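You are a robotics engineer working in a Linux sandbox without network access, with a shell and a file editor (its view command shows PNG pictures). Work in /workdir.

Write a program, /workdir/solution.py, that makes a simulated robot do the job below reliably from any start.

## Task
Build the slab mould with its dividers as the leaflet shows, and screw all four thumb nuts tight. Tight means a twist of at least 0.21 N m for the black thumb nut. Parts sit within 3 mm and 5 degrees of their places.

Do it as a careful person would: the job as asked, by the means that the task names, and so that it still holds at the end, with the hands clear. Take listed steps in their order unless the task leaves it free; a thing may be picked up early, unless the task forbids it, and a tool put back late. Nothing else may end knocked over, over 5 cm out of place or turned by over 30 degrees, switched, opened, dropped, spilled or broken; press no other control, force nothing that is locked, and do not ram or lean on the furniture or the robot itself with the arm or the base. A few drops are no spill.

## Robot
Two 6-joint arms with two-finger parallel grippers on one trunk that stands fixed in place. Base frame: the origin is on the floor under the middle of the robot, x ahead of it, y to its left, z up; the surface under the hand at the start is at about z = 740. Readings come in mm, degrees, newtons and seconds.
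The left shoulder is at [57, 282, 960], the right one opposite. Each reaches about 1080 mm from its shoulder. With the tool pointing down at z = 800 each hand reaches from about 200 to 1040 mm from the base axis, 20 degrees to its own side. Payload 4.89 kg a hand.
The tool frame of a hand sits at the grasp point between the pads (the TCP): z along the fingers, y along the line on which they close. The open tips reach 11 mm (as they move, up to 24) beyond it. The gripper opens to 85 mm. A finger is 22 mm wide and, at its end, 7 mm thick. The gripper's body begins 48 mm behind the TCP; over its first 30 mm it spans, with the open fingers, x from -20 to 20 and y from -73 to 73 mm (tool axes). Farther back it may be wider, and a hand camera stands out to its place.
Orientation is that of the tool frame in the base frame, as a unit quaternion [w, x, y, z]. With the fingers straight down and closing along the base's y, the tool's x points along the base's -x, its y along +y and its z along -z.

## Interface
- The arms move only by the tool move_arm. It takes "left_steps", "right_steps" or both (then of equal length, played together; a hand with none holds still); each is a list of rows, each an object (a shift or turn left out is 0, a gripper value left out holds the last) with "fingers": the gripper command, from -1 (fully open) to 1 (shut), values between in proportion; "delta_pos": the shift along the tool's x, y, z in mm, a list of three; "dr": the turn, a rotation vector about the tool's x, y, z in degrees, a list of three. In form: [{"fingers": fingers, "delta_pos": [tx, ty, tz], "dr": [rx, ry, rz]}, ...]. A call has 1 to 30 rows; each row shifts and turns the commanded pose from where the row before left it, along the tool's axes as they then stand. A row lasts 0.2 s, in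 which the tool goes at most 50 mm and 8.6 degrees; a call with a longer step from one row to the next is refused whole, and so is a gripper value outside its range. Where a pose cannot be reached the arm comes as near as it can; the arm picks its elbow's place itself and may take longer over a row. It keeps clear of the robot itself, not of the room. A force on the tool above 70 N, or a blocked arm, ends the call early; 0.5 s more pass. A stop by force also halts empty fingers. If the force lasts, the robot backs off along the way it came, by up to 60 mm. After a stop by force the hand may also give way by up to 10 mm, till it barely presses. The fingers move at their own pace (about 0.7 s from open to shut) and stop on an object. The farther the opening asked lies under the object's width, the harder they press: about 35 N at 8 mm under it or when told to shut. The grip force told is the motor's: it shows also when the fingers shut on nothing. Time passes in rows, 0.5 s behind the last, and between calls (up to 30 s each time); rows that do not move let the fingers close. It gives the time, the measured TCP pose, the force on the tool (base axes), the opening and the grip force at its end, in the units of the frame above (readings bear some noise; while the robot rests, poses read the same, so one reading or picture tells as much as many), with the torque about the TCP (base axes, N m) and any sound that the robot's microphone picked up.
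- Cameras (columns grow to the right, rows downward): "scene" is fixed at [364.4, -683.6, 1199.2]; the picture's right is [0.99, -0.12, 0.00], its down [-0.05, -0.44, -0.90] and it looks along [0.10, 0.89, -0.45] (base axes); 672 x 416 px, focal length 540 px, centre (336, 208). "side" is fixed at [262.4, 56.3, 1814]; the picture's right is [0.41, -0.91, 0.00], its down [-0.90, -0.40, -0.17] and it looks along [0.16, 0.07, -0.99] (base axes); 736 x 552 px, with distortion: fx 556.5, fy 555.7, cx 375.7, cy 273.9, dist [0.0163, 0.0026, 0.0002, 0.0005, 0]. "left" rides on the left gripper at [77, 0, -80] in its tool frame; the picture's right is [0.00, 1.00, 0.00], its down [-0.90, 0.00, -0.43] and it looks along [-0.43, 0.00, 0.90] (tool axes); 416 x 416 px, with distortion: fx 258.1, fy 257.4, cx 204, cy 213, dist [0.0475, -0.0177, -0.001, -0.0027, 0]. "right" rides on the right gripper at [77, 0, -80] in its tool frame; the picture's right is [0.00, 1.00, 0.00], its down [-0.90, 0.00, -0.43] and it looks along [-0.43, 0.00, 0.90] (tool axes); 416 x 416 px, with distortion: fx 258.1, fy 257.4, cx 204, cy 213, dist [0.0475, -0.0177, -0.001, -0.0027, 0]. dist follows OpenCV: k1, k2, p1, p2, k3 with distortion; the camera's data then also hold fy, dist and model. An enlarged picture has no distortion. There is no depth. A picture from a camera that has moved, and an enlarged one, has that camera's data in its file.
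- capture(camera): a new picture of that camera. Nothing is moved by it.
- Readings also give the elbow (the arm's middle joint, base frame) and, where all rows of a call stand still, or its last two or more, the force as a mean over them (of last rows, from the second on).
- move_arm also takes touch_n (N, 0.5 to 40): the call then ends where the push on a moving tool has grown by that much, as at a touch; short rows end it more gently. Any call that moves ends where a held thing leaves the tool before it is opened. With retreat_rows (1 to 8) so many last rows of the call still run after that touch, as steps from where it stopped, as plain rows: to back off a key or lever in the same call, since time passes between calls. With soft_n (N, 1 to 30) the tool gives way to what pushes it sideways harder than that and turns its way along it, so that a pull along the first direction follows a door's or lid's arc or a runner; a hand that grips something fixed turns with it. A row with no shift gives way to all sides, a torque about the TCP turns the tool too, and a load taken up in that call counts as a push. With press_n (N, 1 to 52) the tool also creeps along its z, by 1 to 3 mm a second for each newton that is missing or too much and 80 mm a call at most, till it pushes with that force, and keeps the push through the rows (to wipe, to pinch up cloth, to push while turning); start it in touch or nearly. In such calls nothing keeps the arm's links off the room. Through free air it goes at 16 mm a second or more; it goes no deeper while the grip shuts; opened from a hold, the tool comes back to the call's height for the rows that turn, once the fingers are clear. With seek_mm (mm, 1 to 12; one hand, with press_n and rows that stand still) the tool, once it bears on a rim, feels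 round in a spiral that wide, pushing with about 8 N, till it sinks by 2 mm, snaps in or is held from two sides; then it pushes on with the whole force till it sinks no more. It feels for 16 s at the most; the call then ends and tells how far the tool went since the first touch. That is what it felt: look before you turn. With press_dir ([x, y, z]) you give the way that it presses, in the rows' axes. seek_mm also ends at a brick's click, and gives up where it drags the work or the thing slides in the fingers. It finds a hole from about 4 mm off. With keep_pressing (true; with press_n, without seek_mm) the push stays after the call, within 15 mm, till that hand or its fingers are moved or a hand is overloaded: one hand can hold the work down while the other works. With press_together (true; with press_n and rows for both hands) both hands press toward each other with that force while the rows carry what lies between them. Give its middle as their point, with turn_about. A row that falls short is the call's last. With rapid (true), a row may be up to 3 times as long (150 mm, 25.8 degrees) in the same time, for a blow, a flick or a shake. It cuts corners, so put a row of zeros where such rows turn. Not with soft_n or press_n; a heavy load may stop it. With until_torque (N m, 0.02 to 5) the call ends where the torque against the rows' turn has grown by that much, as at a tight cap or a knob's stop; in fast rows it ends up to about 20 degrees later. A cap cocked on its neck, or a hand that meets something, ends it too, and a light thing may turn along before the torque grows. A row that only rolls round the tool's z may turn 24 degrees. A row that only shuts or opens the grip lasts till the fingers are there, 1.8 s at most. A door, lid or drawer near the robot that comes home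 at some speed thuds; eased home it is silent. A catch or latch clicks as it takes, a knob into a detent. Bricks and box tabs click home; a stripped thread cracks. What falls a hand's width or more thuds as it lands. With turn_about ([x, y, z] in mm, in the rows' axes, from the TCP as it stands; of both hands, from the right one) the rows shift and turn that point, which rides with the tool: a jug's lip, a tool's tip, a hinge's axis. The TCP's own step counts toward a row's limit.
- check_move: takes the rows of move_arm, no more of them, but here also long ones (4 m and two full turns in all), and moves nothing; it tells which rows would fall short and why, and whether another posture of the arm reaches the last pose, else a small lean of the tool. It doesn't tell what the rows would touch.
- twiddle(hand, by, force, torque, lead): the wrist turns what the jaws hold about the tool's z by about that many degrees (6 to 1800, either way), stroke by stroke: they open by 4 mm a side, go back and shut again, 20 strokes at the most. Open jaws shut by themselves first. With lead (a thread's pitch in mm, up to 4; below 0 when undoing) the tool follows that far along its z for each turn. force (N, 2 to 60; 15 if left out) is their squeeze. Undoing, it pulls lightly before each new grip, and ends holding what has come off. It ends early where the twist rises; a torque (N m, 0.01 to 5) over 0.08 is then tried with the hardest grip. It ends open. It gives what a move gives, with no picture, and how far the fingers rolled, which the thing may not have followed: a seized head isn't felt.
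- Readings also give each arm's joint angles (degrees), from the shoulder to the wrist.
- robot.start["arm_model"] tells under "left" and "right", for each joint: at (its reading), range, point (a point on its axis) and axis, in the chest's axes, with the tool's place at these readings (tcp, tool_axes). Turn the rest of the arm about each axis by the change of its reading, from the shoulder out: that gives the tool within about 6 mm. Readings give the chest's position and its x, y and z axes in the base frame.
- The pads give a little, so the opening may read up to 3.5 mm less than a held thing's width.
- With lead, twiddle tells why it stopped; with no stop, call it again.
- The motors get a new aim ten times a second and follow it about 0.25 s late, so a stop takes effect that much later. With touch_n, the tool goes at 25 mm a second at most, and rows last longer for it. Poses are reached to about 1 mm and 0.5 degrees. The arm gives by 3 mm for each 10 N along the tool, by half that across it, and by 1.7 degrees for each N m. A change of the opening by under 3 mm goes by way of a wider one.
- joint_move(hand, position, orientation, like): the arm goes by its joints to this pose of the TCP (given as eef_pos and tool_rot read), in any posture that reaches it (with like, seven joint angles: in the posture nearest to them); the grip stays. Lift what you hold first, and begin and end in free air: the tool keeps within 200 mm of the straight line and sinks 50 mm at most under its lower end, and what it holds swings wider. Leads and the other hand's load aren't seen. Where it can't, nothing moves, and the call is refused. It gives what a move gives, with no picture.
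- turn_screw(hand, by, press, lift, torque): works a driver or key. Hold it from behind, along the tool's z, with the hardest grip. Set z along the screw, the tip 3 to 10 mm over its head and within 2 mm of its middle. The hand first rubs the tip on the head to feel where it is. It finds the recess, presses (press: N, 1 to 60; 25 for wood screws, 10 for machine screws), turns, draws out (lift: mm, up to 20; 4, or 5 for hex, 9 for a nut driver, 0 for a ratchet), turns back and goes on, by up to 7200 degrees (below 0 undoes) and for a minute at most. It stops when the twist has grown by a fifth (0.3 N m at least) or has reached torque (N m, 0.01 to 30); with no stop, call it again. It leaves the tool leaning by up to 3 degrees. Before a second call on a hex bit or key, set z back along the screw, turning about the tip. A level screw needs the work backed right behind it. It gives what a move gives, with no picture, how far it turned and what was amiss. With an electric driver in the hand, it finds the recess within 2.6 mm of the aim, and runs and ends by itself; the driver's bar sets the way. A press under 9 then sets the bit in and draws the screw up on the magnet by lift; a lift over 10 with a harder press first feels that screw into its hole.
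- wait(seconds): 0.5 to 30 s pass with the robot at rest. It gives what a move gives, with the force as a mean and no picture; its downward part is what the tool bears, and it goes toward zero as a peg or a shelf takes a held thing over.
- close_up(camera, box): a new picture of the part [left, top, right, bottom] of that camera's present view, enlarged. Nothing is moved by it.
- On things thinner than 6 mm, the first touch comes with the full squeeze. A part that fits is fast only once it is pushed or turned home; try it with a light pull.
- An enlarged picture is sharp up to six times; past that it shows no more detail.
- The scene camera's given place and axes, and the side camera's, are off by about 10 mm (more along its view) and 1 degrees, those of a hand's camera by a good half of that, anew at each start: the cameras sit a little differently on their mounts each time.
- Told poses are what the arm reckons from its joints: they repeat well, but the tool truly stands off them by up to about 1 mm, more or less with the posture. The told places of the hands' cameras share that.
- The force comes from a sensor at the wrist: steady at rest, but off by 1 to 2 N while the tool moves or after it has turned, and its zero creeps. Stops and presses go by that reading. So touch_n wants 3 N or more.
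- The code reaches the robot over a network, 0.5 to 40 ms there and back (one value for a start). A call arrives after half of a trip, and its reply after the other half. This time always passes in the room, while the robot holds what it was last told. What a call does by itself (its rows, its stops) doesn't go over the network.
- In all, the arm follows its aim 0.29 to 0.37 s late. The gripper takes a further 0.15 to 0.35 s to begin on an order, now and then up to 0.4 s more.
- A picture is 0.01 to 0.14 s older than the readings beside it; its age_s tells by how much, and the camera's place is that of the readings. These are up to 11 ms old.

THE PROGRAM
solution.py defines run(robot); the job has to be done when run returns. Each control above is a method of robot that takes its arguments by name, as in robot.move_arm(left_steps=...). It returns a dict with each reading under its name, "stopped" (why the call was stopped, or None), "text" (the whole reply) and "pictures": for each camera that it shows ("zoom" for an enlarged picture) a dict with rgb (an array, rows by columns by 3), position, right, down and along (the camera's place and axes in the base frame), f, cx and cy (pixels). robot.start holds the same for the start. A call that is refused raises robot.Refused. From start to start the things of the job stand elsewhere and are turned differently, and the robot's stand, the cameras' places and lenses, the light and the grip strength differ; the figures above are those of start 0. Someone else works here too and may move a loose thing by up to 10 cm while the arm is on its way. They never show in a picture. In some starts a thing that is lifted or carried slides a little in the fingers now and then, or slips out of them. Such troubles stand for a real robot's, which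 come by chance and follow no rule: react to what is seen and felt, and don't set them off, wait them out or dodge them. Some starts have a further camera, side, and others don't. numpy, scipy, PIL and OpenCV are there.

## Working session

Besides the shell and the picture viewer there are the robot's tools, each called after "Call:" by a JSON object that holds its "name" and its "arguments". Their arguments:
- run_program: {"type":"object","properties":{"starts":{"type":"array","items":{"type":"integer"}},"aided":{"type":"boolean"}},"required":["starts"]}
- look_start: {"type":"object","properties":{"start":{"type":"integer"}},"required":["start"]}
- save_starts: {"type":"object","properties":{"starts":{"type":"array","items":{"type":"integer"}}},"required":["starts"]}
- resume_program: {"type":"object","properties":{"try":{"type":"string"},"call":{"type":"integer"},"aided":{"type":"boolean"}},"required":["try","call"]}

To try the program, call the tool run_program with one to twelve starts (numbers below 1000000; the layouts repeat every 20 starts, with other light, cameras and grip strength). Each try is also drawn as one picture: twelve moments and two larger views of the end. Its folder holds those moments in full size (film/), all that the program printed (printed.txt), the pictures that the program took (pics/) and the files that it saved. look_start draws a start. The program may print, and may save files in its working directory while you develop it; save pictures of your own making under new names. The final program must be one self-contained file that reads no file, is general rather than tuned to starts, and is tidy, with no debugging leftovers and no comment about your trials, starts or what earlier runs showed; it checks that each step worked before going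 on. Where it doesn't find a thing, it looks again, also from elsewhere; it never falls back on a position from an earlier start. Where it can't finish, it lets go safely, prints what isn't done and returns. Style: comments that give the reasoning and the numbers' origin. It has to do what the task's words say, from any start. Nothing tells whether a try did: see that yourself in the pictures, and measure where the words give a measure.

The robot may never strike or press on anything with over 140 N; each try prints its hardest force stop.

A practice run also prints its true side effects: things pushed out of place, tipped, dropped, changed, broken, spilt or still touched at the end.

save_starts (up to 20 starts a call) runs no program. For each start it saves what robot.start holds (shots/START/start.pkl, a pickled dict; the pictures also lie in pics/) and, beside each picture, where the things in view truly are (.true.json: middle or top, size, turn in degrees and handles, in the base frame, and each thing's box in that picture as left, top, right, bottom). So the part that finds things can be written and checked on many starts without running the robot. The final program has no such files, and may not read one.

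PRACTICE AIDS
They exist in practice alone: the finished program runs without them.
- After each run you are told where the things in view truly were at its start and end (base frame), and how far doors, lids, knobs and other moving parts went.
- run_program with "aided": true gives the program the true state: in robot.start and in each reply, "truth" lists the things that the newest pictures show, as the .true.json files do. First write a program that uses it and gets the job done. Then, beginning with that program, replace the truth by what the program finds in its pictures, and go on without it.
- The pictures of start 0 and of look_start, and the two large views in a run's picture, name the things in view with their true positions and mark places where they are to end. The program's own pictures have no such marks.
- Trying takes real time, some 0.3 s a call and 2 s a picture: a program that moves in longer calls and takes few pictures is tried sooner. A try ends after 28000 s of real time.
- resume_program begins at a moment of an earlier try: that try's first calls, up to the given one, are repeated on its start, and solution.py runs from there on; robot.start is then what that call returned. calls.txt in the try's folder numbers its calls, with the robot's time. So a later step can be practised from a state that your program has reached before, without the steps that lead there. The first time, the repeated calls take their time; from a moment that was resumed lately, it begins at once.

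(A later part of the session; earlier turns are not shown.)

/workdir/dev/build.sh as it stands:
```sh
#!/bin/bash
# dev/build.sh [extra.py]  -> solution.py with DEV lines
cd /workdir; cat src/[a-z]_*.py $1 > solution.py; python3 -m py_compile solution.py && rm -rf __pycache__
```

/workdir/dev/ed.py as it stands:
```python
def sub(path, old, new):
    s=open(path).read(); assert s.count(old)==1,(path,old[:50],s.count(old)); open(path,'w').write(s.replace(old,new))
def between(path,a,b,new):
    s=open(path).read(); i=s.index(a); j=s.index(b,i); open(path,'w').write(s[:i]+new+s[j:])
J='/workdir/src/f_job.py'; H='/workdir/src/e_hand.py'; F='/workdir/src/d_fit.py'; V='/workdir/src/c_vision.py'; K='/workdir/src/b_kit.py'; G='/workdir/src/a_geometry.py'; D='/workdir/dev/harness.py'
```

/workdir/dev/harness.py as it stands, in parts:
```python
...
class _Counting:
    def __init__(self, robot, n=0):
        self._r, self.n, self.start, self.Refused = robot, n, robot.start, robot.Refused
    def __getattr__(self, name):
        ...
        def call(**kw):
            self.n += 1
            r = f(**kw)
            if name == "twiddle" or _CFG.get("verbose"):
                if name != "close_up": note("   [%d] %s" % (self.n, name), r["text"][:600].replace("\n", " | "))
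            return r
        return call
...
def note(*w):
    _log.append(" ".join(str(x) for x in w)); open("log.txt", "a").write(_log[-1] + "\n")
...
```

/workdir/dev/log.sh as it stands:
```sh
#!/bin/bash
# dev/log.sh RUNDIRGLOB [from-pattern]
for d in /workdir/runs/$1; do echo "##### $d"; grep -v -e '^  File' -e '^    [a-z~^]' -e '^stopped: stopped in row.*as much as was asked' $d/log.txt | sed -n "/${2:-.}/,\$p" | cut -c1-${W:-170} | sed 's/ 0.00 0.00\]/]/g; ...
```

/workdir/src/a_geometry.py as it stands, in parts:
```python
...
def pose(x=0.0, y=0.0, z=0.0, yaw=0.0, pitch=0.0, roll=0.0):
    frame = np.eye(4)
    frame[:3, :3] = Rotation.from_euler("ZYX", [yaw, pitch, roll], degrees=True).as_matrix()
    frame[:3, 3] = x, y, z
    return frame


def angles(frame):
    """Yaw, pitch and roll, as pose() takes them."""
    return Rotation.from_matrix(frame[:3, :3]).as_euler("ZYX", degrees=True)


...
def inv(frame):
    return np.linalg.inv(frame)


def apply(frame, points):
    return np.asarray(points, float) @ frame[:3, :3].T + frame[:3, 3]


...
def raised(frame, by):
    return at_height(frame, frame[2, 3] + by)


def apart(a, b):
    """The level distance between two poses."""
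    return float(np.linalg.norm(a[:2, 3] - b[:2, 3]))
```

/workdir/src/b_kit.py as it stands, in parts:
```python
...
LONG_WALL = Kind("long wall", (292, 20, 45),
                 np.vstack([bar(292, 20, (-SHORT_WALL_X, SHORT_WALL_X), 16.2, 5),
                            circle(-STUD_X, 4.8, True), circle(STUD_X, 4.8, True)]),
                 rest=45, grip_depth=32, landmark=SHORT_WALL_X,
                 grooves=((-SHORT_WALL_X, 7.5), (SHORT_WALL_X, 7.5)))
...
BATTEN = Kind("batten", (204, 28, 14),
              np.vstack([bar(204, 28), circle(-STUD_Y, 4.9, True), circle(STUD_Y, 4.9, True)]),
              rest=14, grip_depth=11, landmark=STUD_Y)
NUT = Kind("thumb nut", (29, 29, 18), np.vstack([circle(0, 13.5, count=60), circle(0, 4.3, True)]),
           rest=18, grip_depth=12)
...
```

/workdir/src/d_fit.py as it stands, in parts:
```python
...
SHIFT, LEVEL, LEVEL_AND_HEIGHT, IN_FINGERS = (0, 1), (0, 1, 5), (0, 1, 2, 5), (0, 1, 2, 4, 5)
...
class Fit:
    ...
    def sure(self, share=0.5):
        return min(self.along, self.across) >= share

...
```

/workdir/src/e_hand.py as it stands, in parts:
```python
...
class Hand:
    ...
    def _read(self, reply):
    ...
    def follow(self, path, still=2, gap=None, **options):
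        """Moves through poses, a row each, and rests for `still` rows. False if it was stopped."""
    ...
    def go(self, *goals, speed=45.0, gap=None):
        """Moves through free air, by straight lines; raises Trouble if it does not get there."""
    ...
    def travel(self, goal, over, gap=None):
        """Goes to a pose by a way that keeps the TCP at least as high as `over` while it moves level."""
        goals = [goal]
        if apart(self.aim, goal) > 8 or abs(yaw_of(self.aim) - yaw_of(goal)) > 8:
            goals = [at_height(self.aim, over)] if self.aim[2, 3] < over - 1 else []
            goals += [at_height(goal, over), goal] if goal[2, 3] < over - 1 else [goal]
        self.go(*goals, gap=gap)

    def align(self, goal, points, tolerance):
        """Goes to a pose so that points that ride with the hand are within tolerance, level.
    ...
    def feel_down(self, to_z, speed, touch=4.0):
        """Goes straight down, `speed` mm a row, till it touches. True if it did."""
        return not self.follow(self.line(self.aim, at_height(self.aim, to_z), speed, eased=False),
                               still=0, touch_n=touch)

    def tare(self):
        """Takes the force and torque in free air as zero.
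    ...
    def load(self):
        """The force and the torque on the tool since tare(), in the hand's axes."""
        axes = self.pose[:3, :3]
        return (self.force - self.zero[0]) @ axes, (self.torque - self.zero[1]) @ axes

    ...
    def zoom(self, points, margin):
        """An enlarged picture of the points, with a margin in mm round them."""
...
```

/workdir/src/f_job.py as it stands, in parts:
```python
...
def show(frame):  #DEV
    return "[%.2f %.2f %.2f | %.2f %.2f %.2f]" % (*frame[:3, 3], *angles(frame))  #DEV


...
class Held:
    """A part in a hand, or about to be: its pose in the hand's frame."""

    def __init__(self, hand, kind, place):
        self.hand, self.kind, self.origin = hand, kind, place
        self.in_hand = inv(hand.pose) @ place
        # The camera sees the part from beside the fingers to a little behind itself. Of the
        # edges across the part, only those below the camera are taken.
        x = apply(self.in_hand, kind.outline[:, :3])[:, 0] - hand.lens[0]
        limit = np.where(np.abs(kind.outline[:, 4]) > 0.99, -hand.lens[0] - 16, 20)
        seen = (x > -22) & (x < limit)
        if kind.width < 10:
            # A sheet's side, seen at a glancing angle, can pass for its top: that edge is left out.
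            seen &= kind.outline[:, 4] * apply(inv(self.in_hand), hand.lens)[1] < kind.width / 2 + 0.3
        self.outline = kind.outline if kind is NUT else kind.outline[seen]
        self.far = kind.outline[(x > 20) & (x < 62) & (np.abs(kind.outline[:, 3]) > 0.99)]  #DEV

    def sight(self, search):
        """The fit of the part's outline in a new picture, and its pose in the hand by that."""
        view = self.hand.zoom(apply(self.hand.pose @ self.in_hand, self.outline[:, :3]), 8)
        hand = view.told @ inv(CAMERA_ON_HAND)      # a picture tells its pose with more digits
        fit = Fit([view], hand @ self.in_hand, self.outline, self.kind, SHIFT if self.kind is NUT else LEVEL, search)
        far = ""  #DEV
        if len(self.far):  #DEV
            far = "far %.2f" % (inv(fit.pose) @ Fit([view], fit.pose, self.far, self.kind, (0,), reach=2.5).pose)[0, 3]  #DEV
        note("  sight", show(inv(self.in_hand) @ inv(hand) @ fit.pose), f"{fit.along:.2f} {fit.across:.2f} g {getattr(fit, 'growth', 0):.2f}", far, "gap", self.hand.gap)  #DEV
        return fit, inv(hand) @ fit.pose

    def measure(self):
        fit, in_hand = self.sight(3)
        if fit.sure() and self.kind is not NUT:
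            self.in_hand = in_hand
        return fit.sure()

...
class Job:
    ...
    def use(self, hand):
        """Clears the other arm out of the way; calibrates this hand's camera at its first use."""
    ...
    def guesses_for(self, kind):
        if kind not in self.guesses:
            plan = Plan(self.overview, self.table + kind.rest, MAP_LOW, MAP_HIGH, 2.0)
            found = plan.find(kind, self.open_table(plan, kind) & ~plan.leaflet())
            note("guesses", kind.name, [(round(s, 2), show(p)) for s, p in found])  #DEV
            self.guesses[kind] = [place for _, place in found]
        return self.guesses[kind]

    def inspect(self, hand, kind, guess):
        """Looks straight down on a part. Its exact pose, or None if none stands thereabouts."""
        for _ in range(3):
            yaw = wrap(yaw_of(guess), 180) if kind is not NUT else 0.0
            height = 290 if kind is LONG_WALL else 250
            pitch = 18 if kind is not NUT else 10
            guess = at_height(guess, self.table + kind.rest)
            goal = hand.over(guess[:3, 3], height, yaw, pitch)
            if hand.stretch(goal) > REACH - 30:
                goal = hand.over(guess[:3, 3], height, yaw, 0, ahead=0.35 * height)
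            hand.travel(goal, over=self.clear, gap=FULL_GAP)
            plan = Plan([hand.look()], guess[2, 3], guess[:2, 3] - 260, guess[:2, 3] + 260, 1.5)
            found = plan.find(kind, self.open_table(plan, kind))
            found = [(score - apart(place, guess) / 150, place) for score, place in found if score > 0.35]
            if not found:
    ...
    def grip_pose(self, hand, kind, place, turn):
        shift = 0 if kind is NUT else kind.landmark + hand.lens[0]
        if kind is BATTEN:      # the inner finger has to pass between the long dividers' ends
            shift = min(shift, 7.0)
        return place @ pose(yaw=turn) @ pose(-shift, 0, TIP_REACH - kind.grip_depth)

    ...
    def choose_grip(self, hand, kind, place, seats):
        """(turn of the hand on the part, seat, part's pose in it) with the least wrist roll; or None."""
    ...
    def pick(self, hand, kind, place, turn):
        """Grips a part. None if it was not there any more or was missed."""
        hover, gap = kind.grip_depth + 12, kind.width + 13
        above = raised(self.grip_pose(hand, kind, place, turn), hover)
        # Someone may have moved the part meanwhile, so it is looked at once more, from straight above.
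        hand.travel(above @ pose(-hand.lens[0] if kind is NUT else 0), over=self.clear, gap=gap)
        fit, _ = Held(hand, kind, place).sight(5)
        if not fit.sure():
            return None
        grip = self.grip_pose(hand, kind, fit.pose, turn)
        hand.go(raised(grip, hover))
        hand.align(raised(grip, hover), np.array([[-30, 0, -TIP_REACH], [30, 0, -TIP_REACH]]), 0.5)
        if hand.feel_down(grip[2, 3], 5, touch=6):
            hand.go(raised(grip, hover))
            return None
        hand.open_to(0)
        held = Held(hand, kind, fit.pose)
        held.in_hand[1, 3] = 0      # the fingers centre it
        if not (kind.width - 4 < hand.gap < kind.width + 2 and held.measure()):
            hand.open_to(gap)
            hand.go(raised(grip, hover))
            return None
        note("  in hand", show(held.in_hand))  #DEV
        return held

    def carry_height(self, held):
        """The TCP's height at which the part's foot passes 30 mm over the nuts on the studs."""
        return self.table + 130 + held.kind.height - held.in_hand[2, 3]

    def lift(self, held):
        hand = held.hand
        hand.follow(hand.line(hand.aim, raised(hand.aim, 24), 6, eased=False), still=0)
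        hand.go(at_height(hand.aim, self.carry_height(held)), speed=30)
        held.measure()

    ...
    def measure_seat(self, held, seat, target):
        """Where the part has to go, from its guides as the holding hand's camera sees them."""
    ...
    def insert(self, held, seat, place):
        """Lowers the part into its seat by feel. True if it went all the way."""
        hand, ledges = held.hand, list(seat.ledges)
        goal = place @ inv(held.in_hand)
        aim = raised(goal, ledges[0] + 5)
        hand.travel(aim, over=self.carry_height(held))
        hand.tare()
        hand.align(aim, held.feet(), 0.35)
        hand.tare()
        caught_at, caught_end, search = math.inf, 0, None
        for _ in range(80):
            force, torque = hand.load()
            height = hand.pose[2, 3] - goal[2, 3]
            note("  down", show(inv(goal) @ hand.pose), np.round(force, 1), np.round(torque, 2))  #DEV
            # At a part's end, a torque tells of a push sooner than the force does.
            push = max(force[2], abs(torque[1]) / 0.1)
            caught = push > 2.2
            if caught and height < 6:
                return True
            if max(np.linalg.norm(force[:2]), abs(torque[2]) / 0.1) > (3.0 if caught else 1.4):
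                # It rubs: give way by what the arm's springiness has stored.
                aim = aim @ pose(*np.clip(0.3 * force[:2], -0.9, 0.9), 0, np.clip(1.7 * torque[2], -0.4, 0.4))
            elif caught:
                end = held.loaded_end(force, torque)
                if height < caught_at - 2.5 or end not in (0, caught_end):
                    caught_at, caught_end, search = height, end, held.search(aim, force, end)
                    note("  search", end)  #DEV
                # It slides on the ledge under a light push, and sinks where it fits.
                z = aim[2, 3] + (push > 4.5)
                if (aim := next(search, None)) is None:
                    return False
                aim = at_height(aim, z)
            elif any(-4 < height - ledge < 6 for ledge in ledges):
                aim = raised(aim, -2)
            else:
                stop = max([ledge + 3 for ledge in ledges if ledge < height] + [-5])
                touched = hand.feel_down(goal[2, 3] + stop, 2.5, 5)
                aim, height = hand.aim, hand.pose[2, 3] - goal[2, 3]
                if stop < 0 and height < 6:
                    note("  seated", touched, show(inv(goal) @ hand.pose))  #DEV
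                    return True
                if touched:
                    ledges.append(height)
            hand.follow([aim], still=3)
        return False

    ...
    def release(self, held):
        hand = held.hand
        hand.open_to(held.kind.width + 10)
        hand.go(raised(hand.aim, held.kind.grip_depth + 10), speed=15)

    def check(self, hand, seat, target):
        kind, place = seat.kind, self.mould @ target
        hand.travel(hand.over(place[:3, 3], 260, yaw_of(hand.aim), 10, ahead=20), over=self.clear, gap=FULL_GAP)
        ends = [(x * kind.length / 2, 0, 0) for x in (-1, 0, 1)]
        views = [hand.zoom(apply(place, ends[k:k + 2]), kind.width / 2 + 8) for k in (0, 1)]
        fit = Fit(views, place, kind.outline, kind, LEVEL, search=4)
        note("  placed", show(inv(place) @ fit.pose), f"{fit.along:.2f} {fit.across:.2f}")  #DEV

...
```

```bash
cd /workdir; W=420 dev/log.sh '017*' 'short divider 4' | grep -v -e "stud score" -e "  down" -e "guide off" | head -90
```

```text
##### /workdir/runs/017_start2
== short divider 4 right t 691.7
  sight [-0.31 0.61 -0.00 | 0.10] 1.00 1.00 g -0.00  gap 16.3
  align 0 0.41
  sight [-0.41 -0.33 0.00 | 0.04 0.00 -0.00] 1.00 1.00 g -0.00  gap 3.9
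  in hand [-3.65 0.33 5.31 | -179.90 0.21 0.20]
  sight [-0.03 0.10 0.00 | -0.13 0.00 -0.00] 1.00 1.00 g -0.00  gap 3.9
  span 0.2 turn -0.04
  sight [0.02 0.08 -0.00 | -0.03 0.00 -0.00] 1.00 1.00 g -0.00  gap 3.9
  align 1 0.35
  seated True [-0.42 0.90 0.73 | -0.00 0.03 0.01]
  placed [-0.27 -1.25 0.00 | 0.11] 0.50 0.99
#### saved at call 597 done 10 t 751.6
guesses batten [(0.91, '[468.00 196.00 755.39 | 86.00]'), (0.9, '[410.00 238.00 755.39 | 88.00]'), (0.54, '[696.00 752.00 755.39 | 0.00]'), (0.43, '[480.00 750.00 755.39 | 2.00]'), (0.41, '[626.00 308.00 755.39 | 6.00]'), (0.32, '[438.00 -572.00 755.39 | 178.00]')]
inspect batten [468.00 196.00 755.39 | 86.00] -> [469.00 195.50 755.39 | 88.00]
  fits [468.75 196.33 753.74 | 86.33] al 1.00 ac 1.00 g -0.00
== right batten right t 758.9
  sight [-0.76 0.07 -0.00 | 0.06] 0.92 0.94 g -0.16  gap 41.2
  align 0 0.47
  sight [-0.30 0.35 -0.00 | 0.01] 0.72 0.93 g -0.22  gap 28.1
  in hand [6.73 0.35 -13.33 | 0.20 -0.07 -0.22]
  sight [-0.03 -0.01 -0.00 | -0.02] 0.83 0.96 g -0.28  gap 28.1
missed by [-0.55 -1.43 -1.19 | -0.15 0.24 0.10]
  span 0.1 turn 0.06
  sight [-0.10 -0.30 0.00 | -0.25] 0.94 0.93 g -0.30  gap 28.1
  align 0 0.19
  search -1
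  placed [0.01 0.91 0.00 | -0.19] 0.65 0.84
#### saved at call 640 done 11 t 810.8
inspect batten [410.00 238.00 754.06 | 88.00] -> [409.50 240.50 754.06 | 88.00]
  fits [410.14 236.97 752.87 | 89.41] al 1.00 ac 1.00 g -0.00
== left batten left t 819.6
  sight [-0.32 0.16 0.00 | 0.07] 0.97 1.00 g -0.25  gap 40.7
  align 0 0.23
  sight [-0.49 0.32 0.00 | -0.17] 0.92 0.98 g -0.11  gap 28.1
  in hand [6.73 0.32 -13.47 | 0.05 -0.04 0.13]
  sight [0.03 -0.19 0.00 | -0.13 0.00 -0.00] 0.92 0.97 g -0.09  gap 28.1
missed by [-0.04 -1.99 1.43 | -0.12 -0.22 0.13]
  span -0.3 turn -0.06
  sight [-0.43 0.10 0.00 | 0.11] 0.89 0.94 g -0.12  gap 28.1
  align 1 0.16
  seated True [0.14 -0.29 -0.34 | -0.06 0.06 -0.11]
  placed [-0.25 0.37 0.00 | 0.04] 0.78 0.96
#### saved at call 683 done 12 t 873.1
guesses thumb nut [(1.0, '[450.00 -148.00 758.06 | 0.00]'), (1.0, '[506.00 -190.00 758.06 | 0.00]'), (0.99, '[428.00 -6.00 758.06 | 0.00]'), (0.99, '[426.00 -88.00 758.06 | 0.00]'), (0.35, '[732.00 -274.00 758.06 | 0.00]'), (0.31, '[566.00 -252.00 758.06 | 0.00]')]
inspect thumb nut [450.00 -148.00 758.06 | 0.00] -> [449.50 -148.50 758.06 | 0.00]
  fits [449.96 -148.64 758.06 | 0.00] al 1.00 ac 1.00 g 0.00
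== far right thumb nut left t 877.8
  sight [-0.17 -0.42 -0.00 | -0.00 0.00 -0.00] 1.00 1.00 g 0.02  gap 42.1
  align 3 0.24
  sight [0.72 0.17 -0.00 | -0.00 0.00 -0.00] 0.85 0.98 g 0.02  gap 28.8
  in hand [0.00 0.00 -12.04 | -0.12 0.14 0.02]
  sight [0.71 0.15 -0.00 | 0.00 0.00 -0.00] 0.90 0.98 g 0.02  gap 28.8
  sight [0.69 0.15 0.00 | -0.00] 0.94 1.00 g 0.01  gap 28.8
  align 0 0.16
  nut down True [-0.13 -0.24 6.70 | -0.10 0.13 -0.09] [ 0.25225369 -0.97138865 -0.70197732] [ 3.57861330e-02 -3.49191501e-02 -7.51445838e-05]
  sight [0.68 0.17 0.00 | -0.00 0.00 -0.00] 0.96 1.00 g 0.05  gap 28.8
   [708] twiddle time: 970.2 | left_eef_pos: [700.6, -52.8, 848.8] | left_tool_rot: [0.002, 1.0, 0.011, -0.005] | left_force: [-2.7, -6.4, -3.2] | left_mean force: [-2.6, -6.51, -3.26] | left_wrist_torque: [0.85, -0.41, -0.01] | left_finger_gap: 43.9 | left_grip_force: 0.1 | left_joint angles: [26.6, 49.3, 0.0, 62.4, 111.3, 89.5, -152.2] | left_elbow: [345.0, 270.1, 1236.9] | right_eef_pos: [420.2, -519.3, 1039.6] | 
  twiddled [-0.01 -0.42 2.70 | -170.01 -0.71 0.18]
   [709] twiddle time: 1039.1 | left_eef_pos: [701.6, -52.7, 846.7] | left_tool_rot: [0.003, 0.132, 0.991, -0.007] | left_force: [-0.1, -0.1, -1.0] | left_mean force: [-0.24, -0.07, -0.98] | left_wrist_torque: [-0.02, -0.02, -0.01] | left_finger_gap: 43.9 | left_grip_force: 0.0 | left_joint angles: [26.5, 49.0, 0.0, 63.6, 113.2, 89.3, 11.3] | left_elbow: [344.0, 271.1, 1239.0] | right_eef_pos: [420.2, -519.3, 1039.6]
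  twiddled [0.96 -0.17 0.60 | -6.44 -0.30 -0.74]
#### saved at call 711 done 13 t 1042.6
inspect thumb nut [506.00 -190.00 758.06 | 0.00] -> [502.50 -120.00 758.06 | 0.00]
inspect thumb nut [502.50 -120.00 758.06 | 0.00] -> [502.00 -119.00 758.06 | 0.00]
  fits [501.80 -119.13 758.06 | 0.00] al 1.00 ac 1.00 g 0.01
== near right thumb nut left t 1047.6
  sight [-0.07 -0.41 -0.00 | -0.00 0.00 -0.00] 1.00 1.00 g 0.01  gap 42.3
  align 2 0.27
  sight [0.51 0.21 0.00 | -0.00] 0.85 1.00 g 0.01  gap 28.8
  in hand [0.19 0.00 -12.20 | 0.10 -0.04 -0.35]
  sight [0.49 0.20 -0.00 | -0.00 0.00 -0.00] 0.88 1.00 g 0.01  gap 28.8
  sight [0.50 0.21 0.00 | -0.00 0.00 -0.00] 0.90 0.98 g 0.01  gap 28.8
  align 0 0.29
  nut down True [0.01 -0.43 10.05 | 0.01 0.10 -0.01] [-0.49988511 -0.68483726  0.20276292] [ 0.07329039 -0.07963031 -0.00935589]
  sight [0.50 0.21 -0.00 | 0.00 0.00 -0.00] 0.90 0.96 g 0.00  gap 28.8
   [737] twiddle time: 1137.5 | left_eef_pos: [524.4, -31.2, 862.0] | left_tool_rot: [0.001, 1.0, 0.011, -0.001] | left_force: [-2.1, -6.9, -3.1] | left_mean force: [-2.03, -6.92, -2.88] | left_wrist_torque: [0.96, -0.34, -0.01] | left_finger_gap: 43.7 | left_grip_force: 0.1 | left_joint angles: [32.2, 29.9, 0.0, 95.0, 124.9, 89.9, -146.5] | left_elbow: [236.1, 301.0, 1328.1] | right_eef_pos: [420.2, -519.3, 1039.6] 
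  twiddled [0.91 -6.12 15.79 | -169.79 -0.13 0.46]
   [738] twiddle time: 1188.0 | left_eef_pos: [522.5, -32.7, 868.3] | left_tool_rot: [0.005, -0.013, 1.0, 0.002] | left_force: [0.7, 0.5, 0.5] | left_mean force: [0.56, 1.13, 1.16] | left_wrist_torque: [-0.03, 0.13, -0.02] | left_finger_gap: 0.0 | left_grip_force: 17.5 | left_joint angles: [32.6, 29.3, 0.0, 95.0, 124.7, 90.5, 34.1] | left_elbow: [232.2, 302.1, 1330.9] | right_eef_pos: [420.2, -519.3, 1039.6] | right_
  twiddled [-0.74 -7.86 22.09 | 10.45 -0.56 -0.13]
#### saved at call 740 done 14 t 1191.4
inspect thumb nut [428.00 -6.00 758.06 | 0.00] -> [429.00 -6.50 758.06 | 0.00]
  fits [428.29 -5.84 758.06 | 0.00] al 1.00 ac 1.00 g 0.01
== far left thumb nut left t 1193.5
stopped: stopped in row 12 (left hand): the force on the tool passed its limit at 70 N (the readings are from after the stop); the commanded pose is now the measured one
Traceback (most recent call last):
<run_path>.Trouble: the left arm was stopped on its way: stopped in row 12 (left hand): the force on the tool passed its limit at 70 N (the readings are from after the stop); the commanded pose is now the measured one
```

```bash
cd /workdir; sed -n '/== right batten/,/== left batten/p' runs/017_start2/log.txt | grep -e down -e search -e "guide" | cut -c1-120; grep twiddle runs/017_start2/log.txt | cut -c400-700; tail -40 runs/017_start2/calls.txt | tr '\n' ';'
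```

```text
  guide off [-0.   0.4  0. ]
  guide off [-0.1  0.2  0. ]
  down [-0.05 0.17 27.48 | -0.10 0.17 -0.12] [0. 0. 0.] [0. 0. 0.]
  down [-0.05 0.16 25.38 | -0.22 0.17 -0.12] [-0.2  0.3 -0. ] [-0.04 -0.06  0.01]
  down [-0.03 0.05 22.98 | -0.10 0.17 -0.12] [ 0.1  0.  -0.3] [0.01 0.01 0.03]
  down [0.07 0.06 20.78 | -0.10 0.17 -0.12] [0.3 0.1 0.3] [-0.    0.03  0.01]
  down [-0.24 0.11 18.78 | -0.22 0.17 -0.12] [-0.3 -0.5 -0.1] [ 0.06 -0.06  0.03]
  down [-0.04 0.13 16.68 | -0.10 0.17 -0.12] [ 0.  -0.3  0. ] [ 0.05 -0.    0.02]
  down [-0.02 0.02 13.08 | -0.10 0.17 -0.12] [-0.2  0.5  0.2] [-0.07 -0.03  0.04]
  down [-0.16 0.29 10.98 | -0.22 0.17 -0.12] [ 0.2  0.6 -0.1] [-0.07  0.01  0.02]
  down [-0.03 0.10 9.58 | -0.22 0.28 -0.13] [0.5 0.3 1.7] [-0.05  0.16  0.01]
  down [0.17 0.13 7.78 | -0.22 0.40 -0.14] [1.1 0.6 3.2] [-0.09  0.21  0.02]
  search -1
  down [0.84 0.33 7.38 | 0.01 0.30 0.10] [-1.5 -0.8  2.2] [-0.18  0.16  0.1 ]
  down [0.86 0.23 7.68 | -0.10 0.07 0.12] [0.4 0.2 1.4] [-0.12  0.14  0.05]
  down [1.04 0.36 6.18 | -0.10 0.07 0.12] [1.3 1.  2.4] [-0.17  0.23  0.03]
  down [0.95 0.34 5.88 | -0.10 0.07 0.12] [0.6 0.7 3.2] [-0.13  0.2   0.02]
2, -519.3, 1039.6] | right_tool_rot: [-0.002, 0.0, 1.0, 0.0] | right_force: [0.0, 0.5, -0.7] | right_mean force: [0.11, 0.5, -0.91] | right_wrist_torque: [-0.06, 0.0, -0.03] | right_finger_gap: 85.1 | right_grip_force: 0.1 | right_joint angles: [-36.4,

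20.2, -519.3, 1039.6] | right_tool_rot: [-0.002, 0.0, 1.0, 0.0] | right_force: [0.5, 0.4, -1.0] | right_mean force: [0.36, 0.37, -1.09] | right_wrist_torque: [-0.07, 0.07, -0.02] | right_finger_gap: 85.1 | right_grip_force: 0.0 | right_joint angles: [-

0.2, -519.3, 1039.6] | right_tool_rot: [-0.002, 0.0, 1.0, 0.0] | right_force: [0.9, 0.8, -0.4] | right_mean force: [0.68, 0.59, -0.26] | right_wrist_torque: [-0.11, 0.11, 0.0] | right_finger_gap: 85.1 | right_grip_force: 0.0 | right_joint angles: [-36.

9.3, 1039.6] | right_tool_rot: [-0.002, 0.0, 1.0, 0.0] | right_force: [0.6, 0.6, -1.0] | right_mean force: [0.92, 0.43, -0.95] | right_wrist_torque: [-0.08, 0.09, 0.0] | right_finger_gap: 85.1 | right_grip_force: 0.2 | right_joint angles: [-36.4, -18.4

706 905.3 s move_arm;707 905.3 s close_up;708 970.2 s twiddle;709 1039.1 s twiddle;710 1040.8 s move_arm;711 1042.6 s move_arm;712 1045.4 s move_arm;713 1045.4 s close_up;714 1047.6 s move_arm;715 1047.6 s close_up;716 1047.7 s close_up;717 1047.7 s close_up;718 1051.2 s move_arm;719 1051.2 s close_up;720 1053.3 s move_arm;721 1054.7 s move_arm;722 1056.1 s move_arm;723 1057.7 s move_arm;724 1059.7 s move_arm;725 1059.7 s close_up;726 1061.2 s move_arm;727 1063.6 s move_arm;728 1063.6 s close_up;729 1065.8 s move_arm;730 1065.9 s close_up;731 1066.2 s close_up;732 1069.0 s move_arm;733 1069.8 s move_arm;734 1071.0 s move_arm;735 1072.9 s move_arm;736 1072.9 s close_up;737 1137.5 s twiddle;738 1188.0 s twiddle;739 1189.6 s move_arm;740 1191.4 s move_arm;741 1193.5 s move_arm;742 1193.5 s close_up;743 1193.6 s close_up;744 1193.6 s close_up;745 1196.5 s move_arm;
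```

View /workdir/runs/017_start2/film.png

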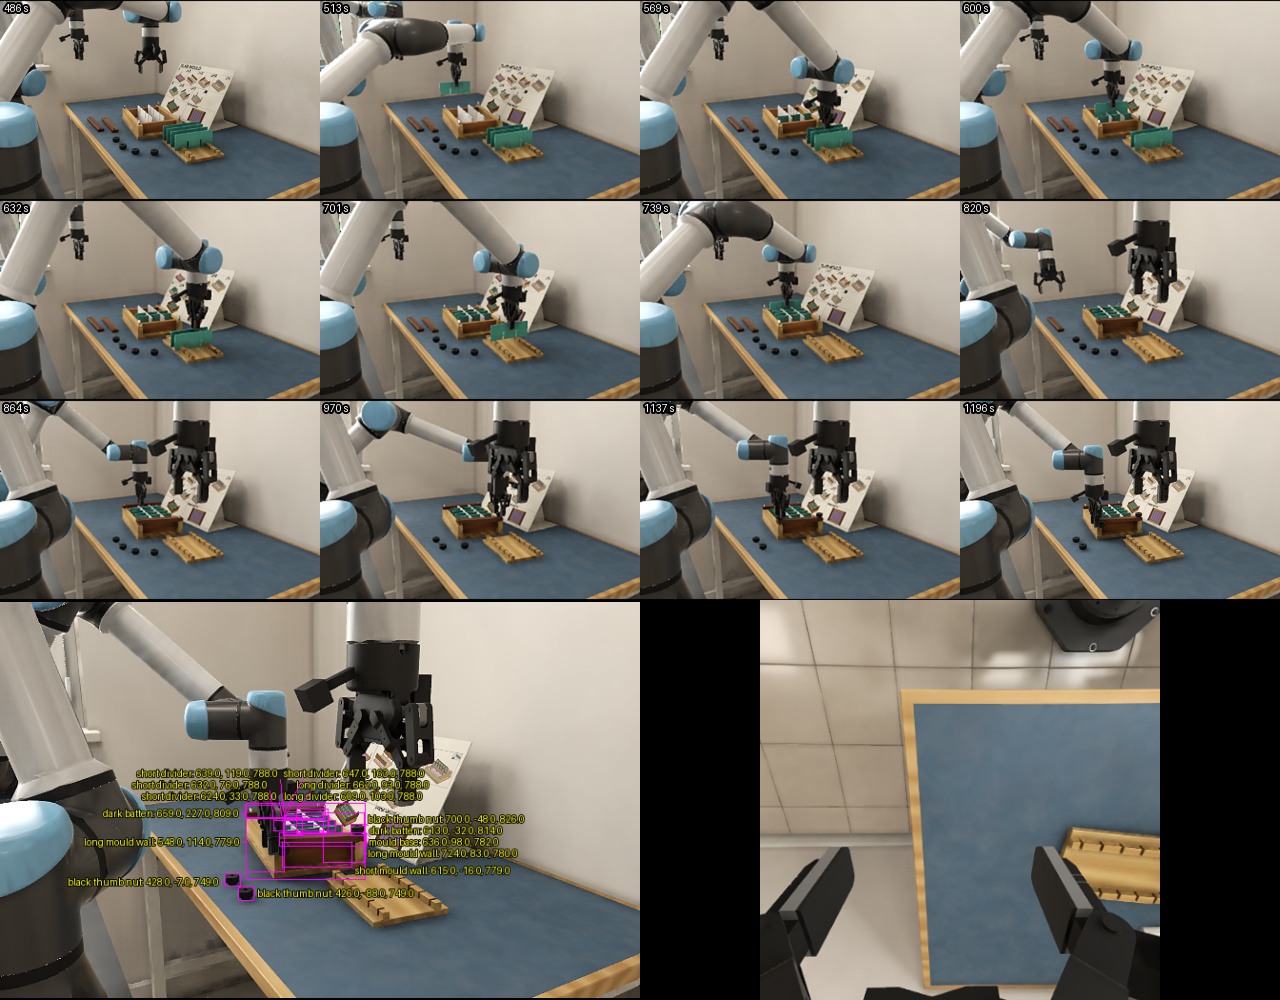

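```bash
cd /workdir
python3 - <<'EOF'
exec(open('/workdir/dev/ed.py').read())
# in-hand: yaw snapped, shift only
between(J,'    def __init__(self, hand, kind, place):','        # The camera sees the part from beside','''    def __init__(self, hand, kind, place, gripped=False):
        self.hand, self.kind, self.origin = hand, kind, place
        self.in_hand = inv(hand.pose) @ place
        self.free = SHIFT if gripped or kind is NUT else LEVEL
        if gripped:     # the flat pads centre the part and set it square
            yaw, pitch, _ = angles(self.in_hand)
            self.in_hand = pose(self.in_hand[0, 3], 0, self.in_hand[2, 3], 180 * round(yaw / 180), pitch)
''')
sub(J,'self.kind, SHIFT if self.kind is NUT else LEVEL, search)','self.kind, self.free, search)')
sub(J,'''        held = Held(hand, kind, fit.pose)
        held.in_hand[1, 3] = 0      # the fingers centre it
''','''        held = Held(hand, kind, place, gripped=True)
''')
between(J,'        # Someone may have moved the part meanwhile','        hand.go(raised(grip, hover))\n        hand.align','''        hand.travel(above, over=self.clear, gap=gap)
        # Someone may have moved the part meanwhile, so it is looked at once more.
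        fit, _ = Held(hand, kind, place).sight(5)
        if not fit.sure() or kind is NUT and apart(fit.pose, place) > 2:
            return None
        place = place if kind is NUT else fit.pose      # a nut is now seen at a slant, less exactly
        grip = self.grip_pose(hand, kind, place, turn)
''')
sub(J,'''            height = 290 if kind is LONG_WALL else 250
            pitch = 18 if kind is not NUT else 10
''','''            height = {LONG_WALL: 290, NUT: 210}.get(kind, 250)
            pitch = 18 if kind is not NUT else 0
''')
between(J,'        caught_at, caught_end, search = math.inf','            if max(np.linalg.norm(force[:2])','''        caught_at, caught_end, search, push = math.inf, 0, None, 0.0
        seated = min(6.0, 0.3 * ledges[-1])     # with one end on the lowest ledge, it would stop at half of that
        for _ in range(80):
            force, torque = hand.load()
            height = hand.pose[2, 3] - goal[2, 3]
            note("  down", show(inv(goal) @ hand.pose), np.round(force, 1), np.round(torque, 2))  #DEV
            # A push at one end shows in the torque as well. The readings scatter by 0.5 N, and a
            # batten tips in the fingers at 2.4 N, so a light push counts if it is read twice.
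            before, push = push, max(force[2], (force[2] + 2000 * abs(torque[1]) / held.kind.length) / 2)
            caught = push > 2.2 or min(push, before) > 1.2
            if caught and height < seated:
                return True
''')
sub(J,'''                aim = raised(aim, -2)
''','''                aim = raised(aim, -1 if push > 1.2 else -2)
''')
sub(J,'if stop < 0 and height < 6:','if stop < 0 and height < seated:')
sub(D,'''r["text"][:600].replace("\\n", " | "))''','''" | ".join(l for l in r["text"].split("\\n") if not l.startswith(("left_", "right_", "chest"))), {k: v for k, v in r.items() if not k.startswith(("left_", "right_", "chest", "text", "pictures", "truth"))})''')
EOF
cat > dev/x_nut.py <<'EOF'
seats = job.steps[4][1:]
kind = BATTEN
guess = job.guesses_for(kind).pop(0)
hand = job.use(job.left)
place = job.inspect(hand, kind, guess)
turn, seat, target = job.choose_grip(hand, kind, place, seats)
held = job.pick(hand, kind, place, turn)
job.lift(held)
for k, off in enumerate(((1.2,0,0),(0,1.2,0),(-.5,0,1.2))):
    place = job.measure_seat(held, seat, target)
    held.measure()
    t = hand.reply["time"]
    ok = job.insert(held, seat, place @ pose(off[0], off[1], 0, math.degrees(2*off[2]/kind.length)))
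    note("@@ offset", off, "ok", ok, "time", round(hand.reply["time"]-t,1))
    hand.aim = hand.pose
    if k < 2: job.lift(held)
job.release(held)
job.check(hand, seat, target)
kind = NUT; seat = job.steps[5][3]; target = seat.place
place = job.inspect(hand, NUT, job.guesses_for(NUT).pop(2))
held = job.pick(hand, NUT, place, 0)
job.lift(held)
target = inv(job.mould) @ pose(*(job.mould @ seat.place)[:3,3])
place = job.measure_seat(held, seat, target)
goal = place @ inv(held.in_hand)
start = raised(goal, 12)
hand.travel(start, over=job.carry_height(held))
hand.align(start, apply(held.in_hand, [(0, 0, -NUT.height)]), 0.3)
hand.tare()
def rep(w): note("@@", w, show(inv(goal) @ hand.pose), *[np.round(a,2) for a in hand.load()], hand.gap, hand.reply["time"], hand.reply["left_joint angles"][-1])
hand.feel_down(goal[2, 3] - 2, 1.0, 4); hand.follow([], still=3); rep("down")
hand.zoom(apply(hand.pose, [0,0,-12]), 30)
for by in (90, 180, 360, 720, 1800, 1800):
    hand._read(robot.twiddle(hand=hand.side, by=by, force=15, torque=0.3, lead=1.25))
    rep("tw %d" % by)
    hand.zoom(apply(hand.pose, [0,0,-12]), 30)
    if hand.reply["stopped"]: break
EOF
echo '{"exec":"/workdir/dev/x_nut.py"}' > dev/cfg.json; dev/build.sh dev/harness.py; nproc
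```

```text
2
```

Call:
{"name": "resume_program", "arguments": {"try": "012_start2", "call": 403}}

```text
start 2: the program ran to its end; ended at 862 s after 147 calls; force stops 0; side effects: none; picture: runs/018_start2/film.png
truly, at the start (base frame, mm): mould base middle [633.0, 91.0, 782.0], turned -99.0 degrees; long mould wall middle [697.0, 396.0, 762.0], turned 179.0 degrees; short mould wall middle [612.0, 304.0, 762.0], turned -86.0 degrees; long divider middle [648.0, -265.0, 783.0], turned -7.0 degrees; dark batten middle [469.0, 195.0, 747.0], turned -4.0 degrees; long mould wall middle [712.0, 520.0, 762.0], turned -9.0 degrees; short mould wall middle [465.0, 449.0, 762.0], turned 160.0 degrees; long divider middle [644.0, -301.0, 783.0], turned -7.0 degrees; dark batten middle [411.0, 236.0, 747.0], turned 179.0 degrees; short divider middle [665.0, -122.0, 783.0], turned -7.0 degrees; short divider middle [661.0, -158.0, 783.0], turned -7.0 degrees; short divider middle [657.0, -194.0, 783.0], turned -7.0 degrees; short divider middle [653.0, -229.0, 783.0], turned -7.0 degrees; black thumb nut middle [450.0, -150.0, 749.0], turned 72.0 degrees; black thumb nut middle [426.0, -88.0, 749.0], turned -149.0 degrees; black thumb nut middle [428.0, -7.0, 749.0], turned 115.0 degrees
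truly, at the end (base frame, mm): mould base middle [633.0, 91.0, 782.0], turned -99.0 degrees; long mould wall middle [545.0, 105.0, 779.0], turned -99.0 degrees; short mould wall middle [650.0, 206.0, 779.0], turned -99.0 degrees; long divider middle [606.0, 97.0, 788.0], turned 81.0 degrees; dark batten middle [653.0, 221.0, 809.0], turned -99.0 degrees; long mould wall middle [721.0, 78.0, 779.0], turned 81.0 degrees; short mould wall middle [615.0, -23.0, 779.0], turned 81.0 degrees; long divider middle [659.0, 89.0, 788.0], turned 81.0 degrees; dark batten middle [411.0, 236.0, 747.0], turned 179.0 degrees; short divider middle [665.0, -122.0, 783.0], turned -7.0 degrees; short divider middle [661.0, -158.0, 783.0], turned -7.0 degrees; short divider middle [657.0, -194.0, 783.0], turned -7.0 degrees; short divider middle [653.0, -229.0, 783.0], turned -7.0 degrees; black thumb nut middle [450.0, -150.0, 749.0], turned 72.0 degrees; black thumb nut middle [426.0, -88.0, 749.0], turned -149.0 degrees; black thumb nut middle [565.0, 235.0, 825.0], turned 121.0 degrees
```

```bash
cd /workdir; W=600 dev/log.sh '018*' 'in hand' | grep -v -e "stud score" -e "guide off" -e "down \[[-0-9. ]* [12][3-9]\.[0-9]* |" -e "down \[[-0-9. ]* 2[0-9]\.[0-9]* |" | head -100
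```

```text
##### /workdir/runs/018_start2
  in hand [6.82 0.34 -13.48 | 0.00 0.06 0.00]
  sight [-0.04 0.08 0.00 | 0.00 0.00 -0.00] 1.00 1.00 g -0.18  gap 28.1
  span -0.3 turn -0.03
  sight [-0.41 -0.25 -0.00 | 0.00 0.00 -0.00] 0.89 0.98 g -0.13  gap 28.1
  align 2 0.34
  down [-0.52 -0.33 11.98 | 0.26 -0.16 0.13] [ 0.7  0.  -0.1] [ 0.   0.1 -0. ]
  down [-0.59 -0.54 9.88 | 0.26 -0.28 0.14] [0.3 0.2 0.4] [-0.03  0.06  0.  ]
  down [-0.48 -0.62 9.38 | 0.15 0.08 0.23] [-0.7  0.5  5.4] [-0.08  0.21 -0.  ]
  search 0
  down [-1.78 0.59 8.68 | 0.14 -0.16 0.13] [ 0.6 -0.5 -1. ] [-0.13  0.07 -0.06]
  down [-1.73 0.29 6.38 | 0.14 -0.16 0.13] [ 0.4 -0.2 -0.6] [-0.05  0.04 -0.03]
  down [-1.62 0.21 5.28 | 0.14 -0.16 0.13] [ 0.4  0.1 -0.4] [-0.06  0.05 -0.03]
  seated True [-1.77 0.49 -0.42 | 0.14 -0.05 0.12]
@@ offset (1.2, 0, 0) ok True time 31.1
  sight [0.01 0.07 -0.00 | -0.00 0.00 -0.00] 1.00 1.00 g -0.15  gap 28.1
  span -0.3 turn -0.03
  sight [-0.02 -0.06 0.00 | -0.00] 0.89 0.99 g -0.12  gap 28.1
  align 1 0.34
  search -1
  down [-0.35 -0.50 11.48 | 0.06 -0.07 -0.22] [-0.1 -0.1 -0.4] [-0.02 -0.02 -0.  ]
  down [-0.32 -0.70 9.78 | 0.06 -0.07 -0.22] [-0.7 -0.3  0.6] [ 0.04 -0.15 -0.01]
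  down [-0.12 -0.67 9.68 | 0.06 -0.07 -0.22] [-2.5 -0.8  6.9] [ 0.09  0.09 -0.03]
  search 0
  down [-1.07 -0.41 9.58 | 0.06 -0.19 -0.21] [ 0.5 -0.7  2.5] [-0.05 -0.18 -0.  ]
  search 1
  down [-1.17 -0.42 9.58 | 0.06 -0.07 -0.22] [-0.3 -0.2  2.2] [-0.01 -0.26 -0.01]
  down [-0.32 -0.70 8.18 | 0.06 -0.07 -0.22] [-0.6 -0.3 -0.3] [ 0.   -0.09 -0.  ]
  down [-0.52 -0.73 6.08 | 0.06 -0.07 -0.22] [-0.6 -0.4  0.2] [ 0.05 -0.1   0.01]
  down [-0.51 -0.83 4.68 | 0.06 -0.07 -0.22] [-0.6 -0.4  0.1] [ 0.06 -0.11  0.02]
  seated True [-0.20 -0.88 -0.72 | 0.06 -0.07 -0.22]
@@ offset (0, 1.2, 0) ok True time 36.4
  sight [0.01 0.03 0.00 | -0.00] 1.00 1.00 g -0.16  gap 28.1
  span 0.1 turn 0.13
  sight [-0.02 -0.06 -0.00 | 0.00] 0.83 0.98 g -0.12  gap 28.1
  align 3 0.41
  search 1
  down [0.77 -0.40 12.87 | -0.17 -0.17 0.02] [ 0.1  0.4 -0. ] [-0.05  0.03 -0.02]
  down [0.75 -0.31 11.77 | -0.17 -0.17 0.02] [ 0.1  0.3 -0. ] [-0.04  0.02 -0.03]
  down [0.57 -0.43 9.27 | -0.17 -0.17 0.02] [-0.1  0.3 -0.1] [-0.03 -0.02 -0.02]
  down [0.56 -0.43 8.17 | -0.17 0.18 0.11] [1.1 0.2 3.2] [ 0.01  0.22 -0.01]
  search -1
  down [0.56 -0.43 8.07 | -0.17 0.18 0.11] [ 0.5 -0.2  3.2] [ 0.05  0.2  -0.01]
  down [0.47 -0.45 8.07 | -0.17 0.18 0.11] [0.2 0.1 3.2] [-0.    0.21 -0.01]
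  down [0.45 -0.35 6.47 | -0.74 -0.18 -0.10] [-0.5  0.1  0.3] [-0.04 -0.07  0.01]
  down [0.26 -0.48 4.98 | -0.74 -0.18 -0.10] [-0.7 -0.2  0.2] [ 0.02 -0.1  -0.04]
  seated True [0.57 -0.53 -0.53 | -0.74 -0.52 -0.07]
@@ offset (-0.5, 0, 1.2) ok True time 33.7
  placed [0.40 0.23 0.00 | -0.05] 0.94 0.96
guesses thumb nut [(1.0, '[450.00 -148.00 758.06 | 0.00]'), (1.0, '[506.00 -190.00 758.06 | 0.00]'), (0.99, '[428.00 -6.00 758.06 | 0.00]'), (0.99, '[426.00 -88.00 758.06 | 0.00]'), (0.35, '[732.00 -274.00 758.06 | 0.00]'), (0.31, '[566.00 -252.00 758.06 | 0.00]')]
inspect thumb nut [428.00 -6.00 758.06 | 0.00] -> [427.50 -6.50 758.06 | 0.00]
  fits [428.01 -5.97 758.06 | 0.00] al 1.00 ac 1.00 g 0.00
  sight [0.25 -0.17 0.00 | -0.00] 0.77 0.73 g -0.01  gap 42.1
  align 0 0.19
  sight [0.07 0.20 0.00 | -0.00 0.00 -0.00] 0.85 1.00 g -0.01  gap 29.2
  in hand [-0.07 0.00 -12.45 | 0.00 -0.57 0.00]
  sight [0.06 0.20 0.00 | -0.00 0.00 -0.00] 0.92 1.00 g -0.03  gap 29.2
  align 0 0.29
@@ down [-0.23 -0.33 7.30 | 0.11 0.69 -0.11] [-0.91 -0.9   0.28] [ 0.09 -0.   -0.01] 29.2 672.9 5.7
   [540] twiddle time: 680.8 | fingers rolled: 90.0 | strokes: 2 {'stopped': None, 'time': 680.8, 'fingers rolled': 90.0, 'strokes': 2}
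@@ tw 90 [-0.23 -0.33 7.00 | -89.68 0.16 -0.24] [ 5.6  -1.9  -2.51] [ 0.31  0.77 -0.01] 44.4 680.8 -84.1
   [542] twiddle time: 697.3 | fingers rolled: 180.0 | strokes: 2 {'stopped': None, 'time': 697.3, 'fingers rolled': 180.0, 'strokes': 2}
@@ tw 180 [-0.13 -0.53 6.50 | -149.73 -0.24 -0.50] [ 5.45  5.3  -3.6 ] [-0.68  0.8  -0.  ] 44.4 697.3 -143.9
   [544] twiddle time: 726.4 | fingers rolled: 360.0 | strokes: 3 {'stopped': None, 'time': 726.4, 'fingers rolled': 360.0, 'strokes': 3}
@@ tw 360 [-0.22 -0.63 5.90 | -149.87 -0.01 -0.92] [ 5.86  5.45 -3.64] [-0.7   0.85 -0.01] 44.4 726.4 -143.9
   [546] twiddle time: 777.6 | fingers rolled: 720.0 | strokes: 5 {'stopped': None, 'time': 777.6, 'fingers rolled': 720.0, 'strokes': 5}
@@ tw 720 [-0.00 -0.83 3.90 | -150.09 0.30 -1.19] [ 5.77  5.53 -3.38] [-0.72  0.84 -0.02] 43.9 777.6 -144.0
   [548] twiddle time: 849.2 | fingers rolled: 835.0 | strokes: 7 {'stopped': None, 'time': 849.2, 'fingers rolled': 835.0, 'strokes': 7}
@@ tw 1800 [-0.09 -1.03 3.30 | -39.25 0.84 0.88] [ 1.4  -2.64 -1.25] [ 0.37  0.18 -0.03] 43.9 849.2 -33.0
   [550] twiddle time: 861.6 | fingers rolled: 1.0 | strokes: 2 | stopped: the twist at the wrist rose to the torque asked for {'stopped': 'the twist at the wrist rose to the torque asked for', 'time': 861.6, 'fingers rolled': 1.0, 'strokes': 2}
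@@ tw 1800 [-0.10 -1.03 3.40 | -46.40 1.05 0.29] [ 1.51 -2.65 -1.27] [0.4  0.19 0.  ] 43.9 861.6 -40.2
```

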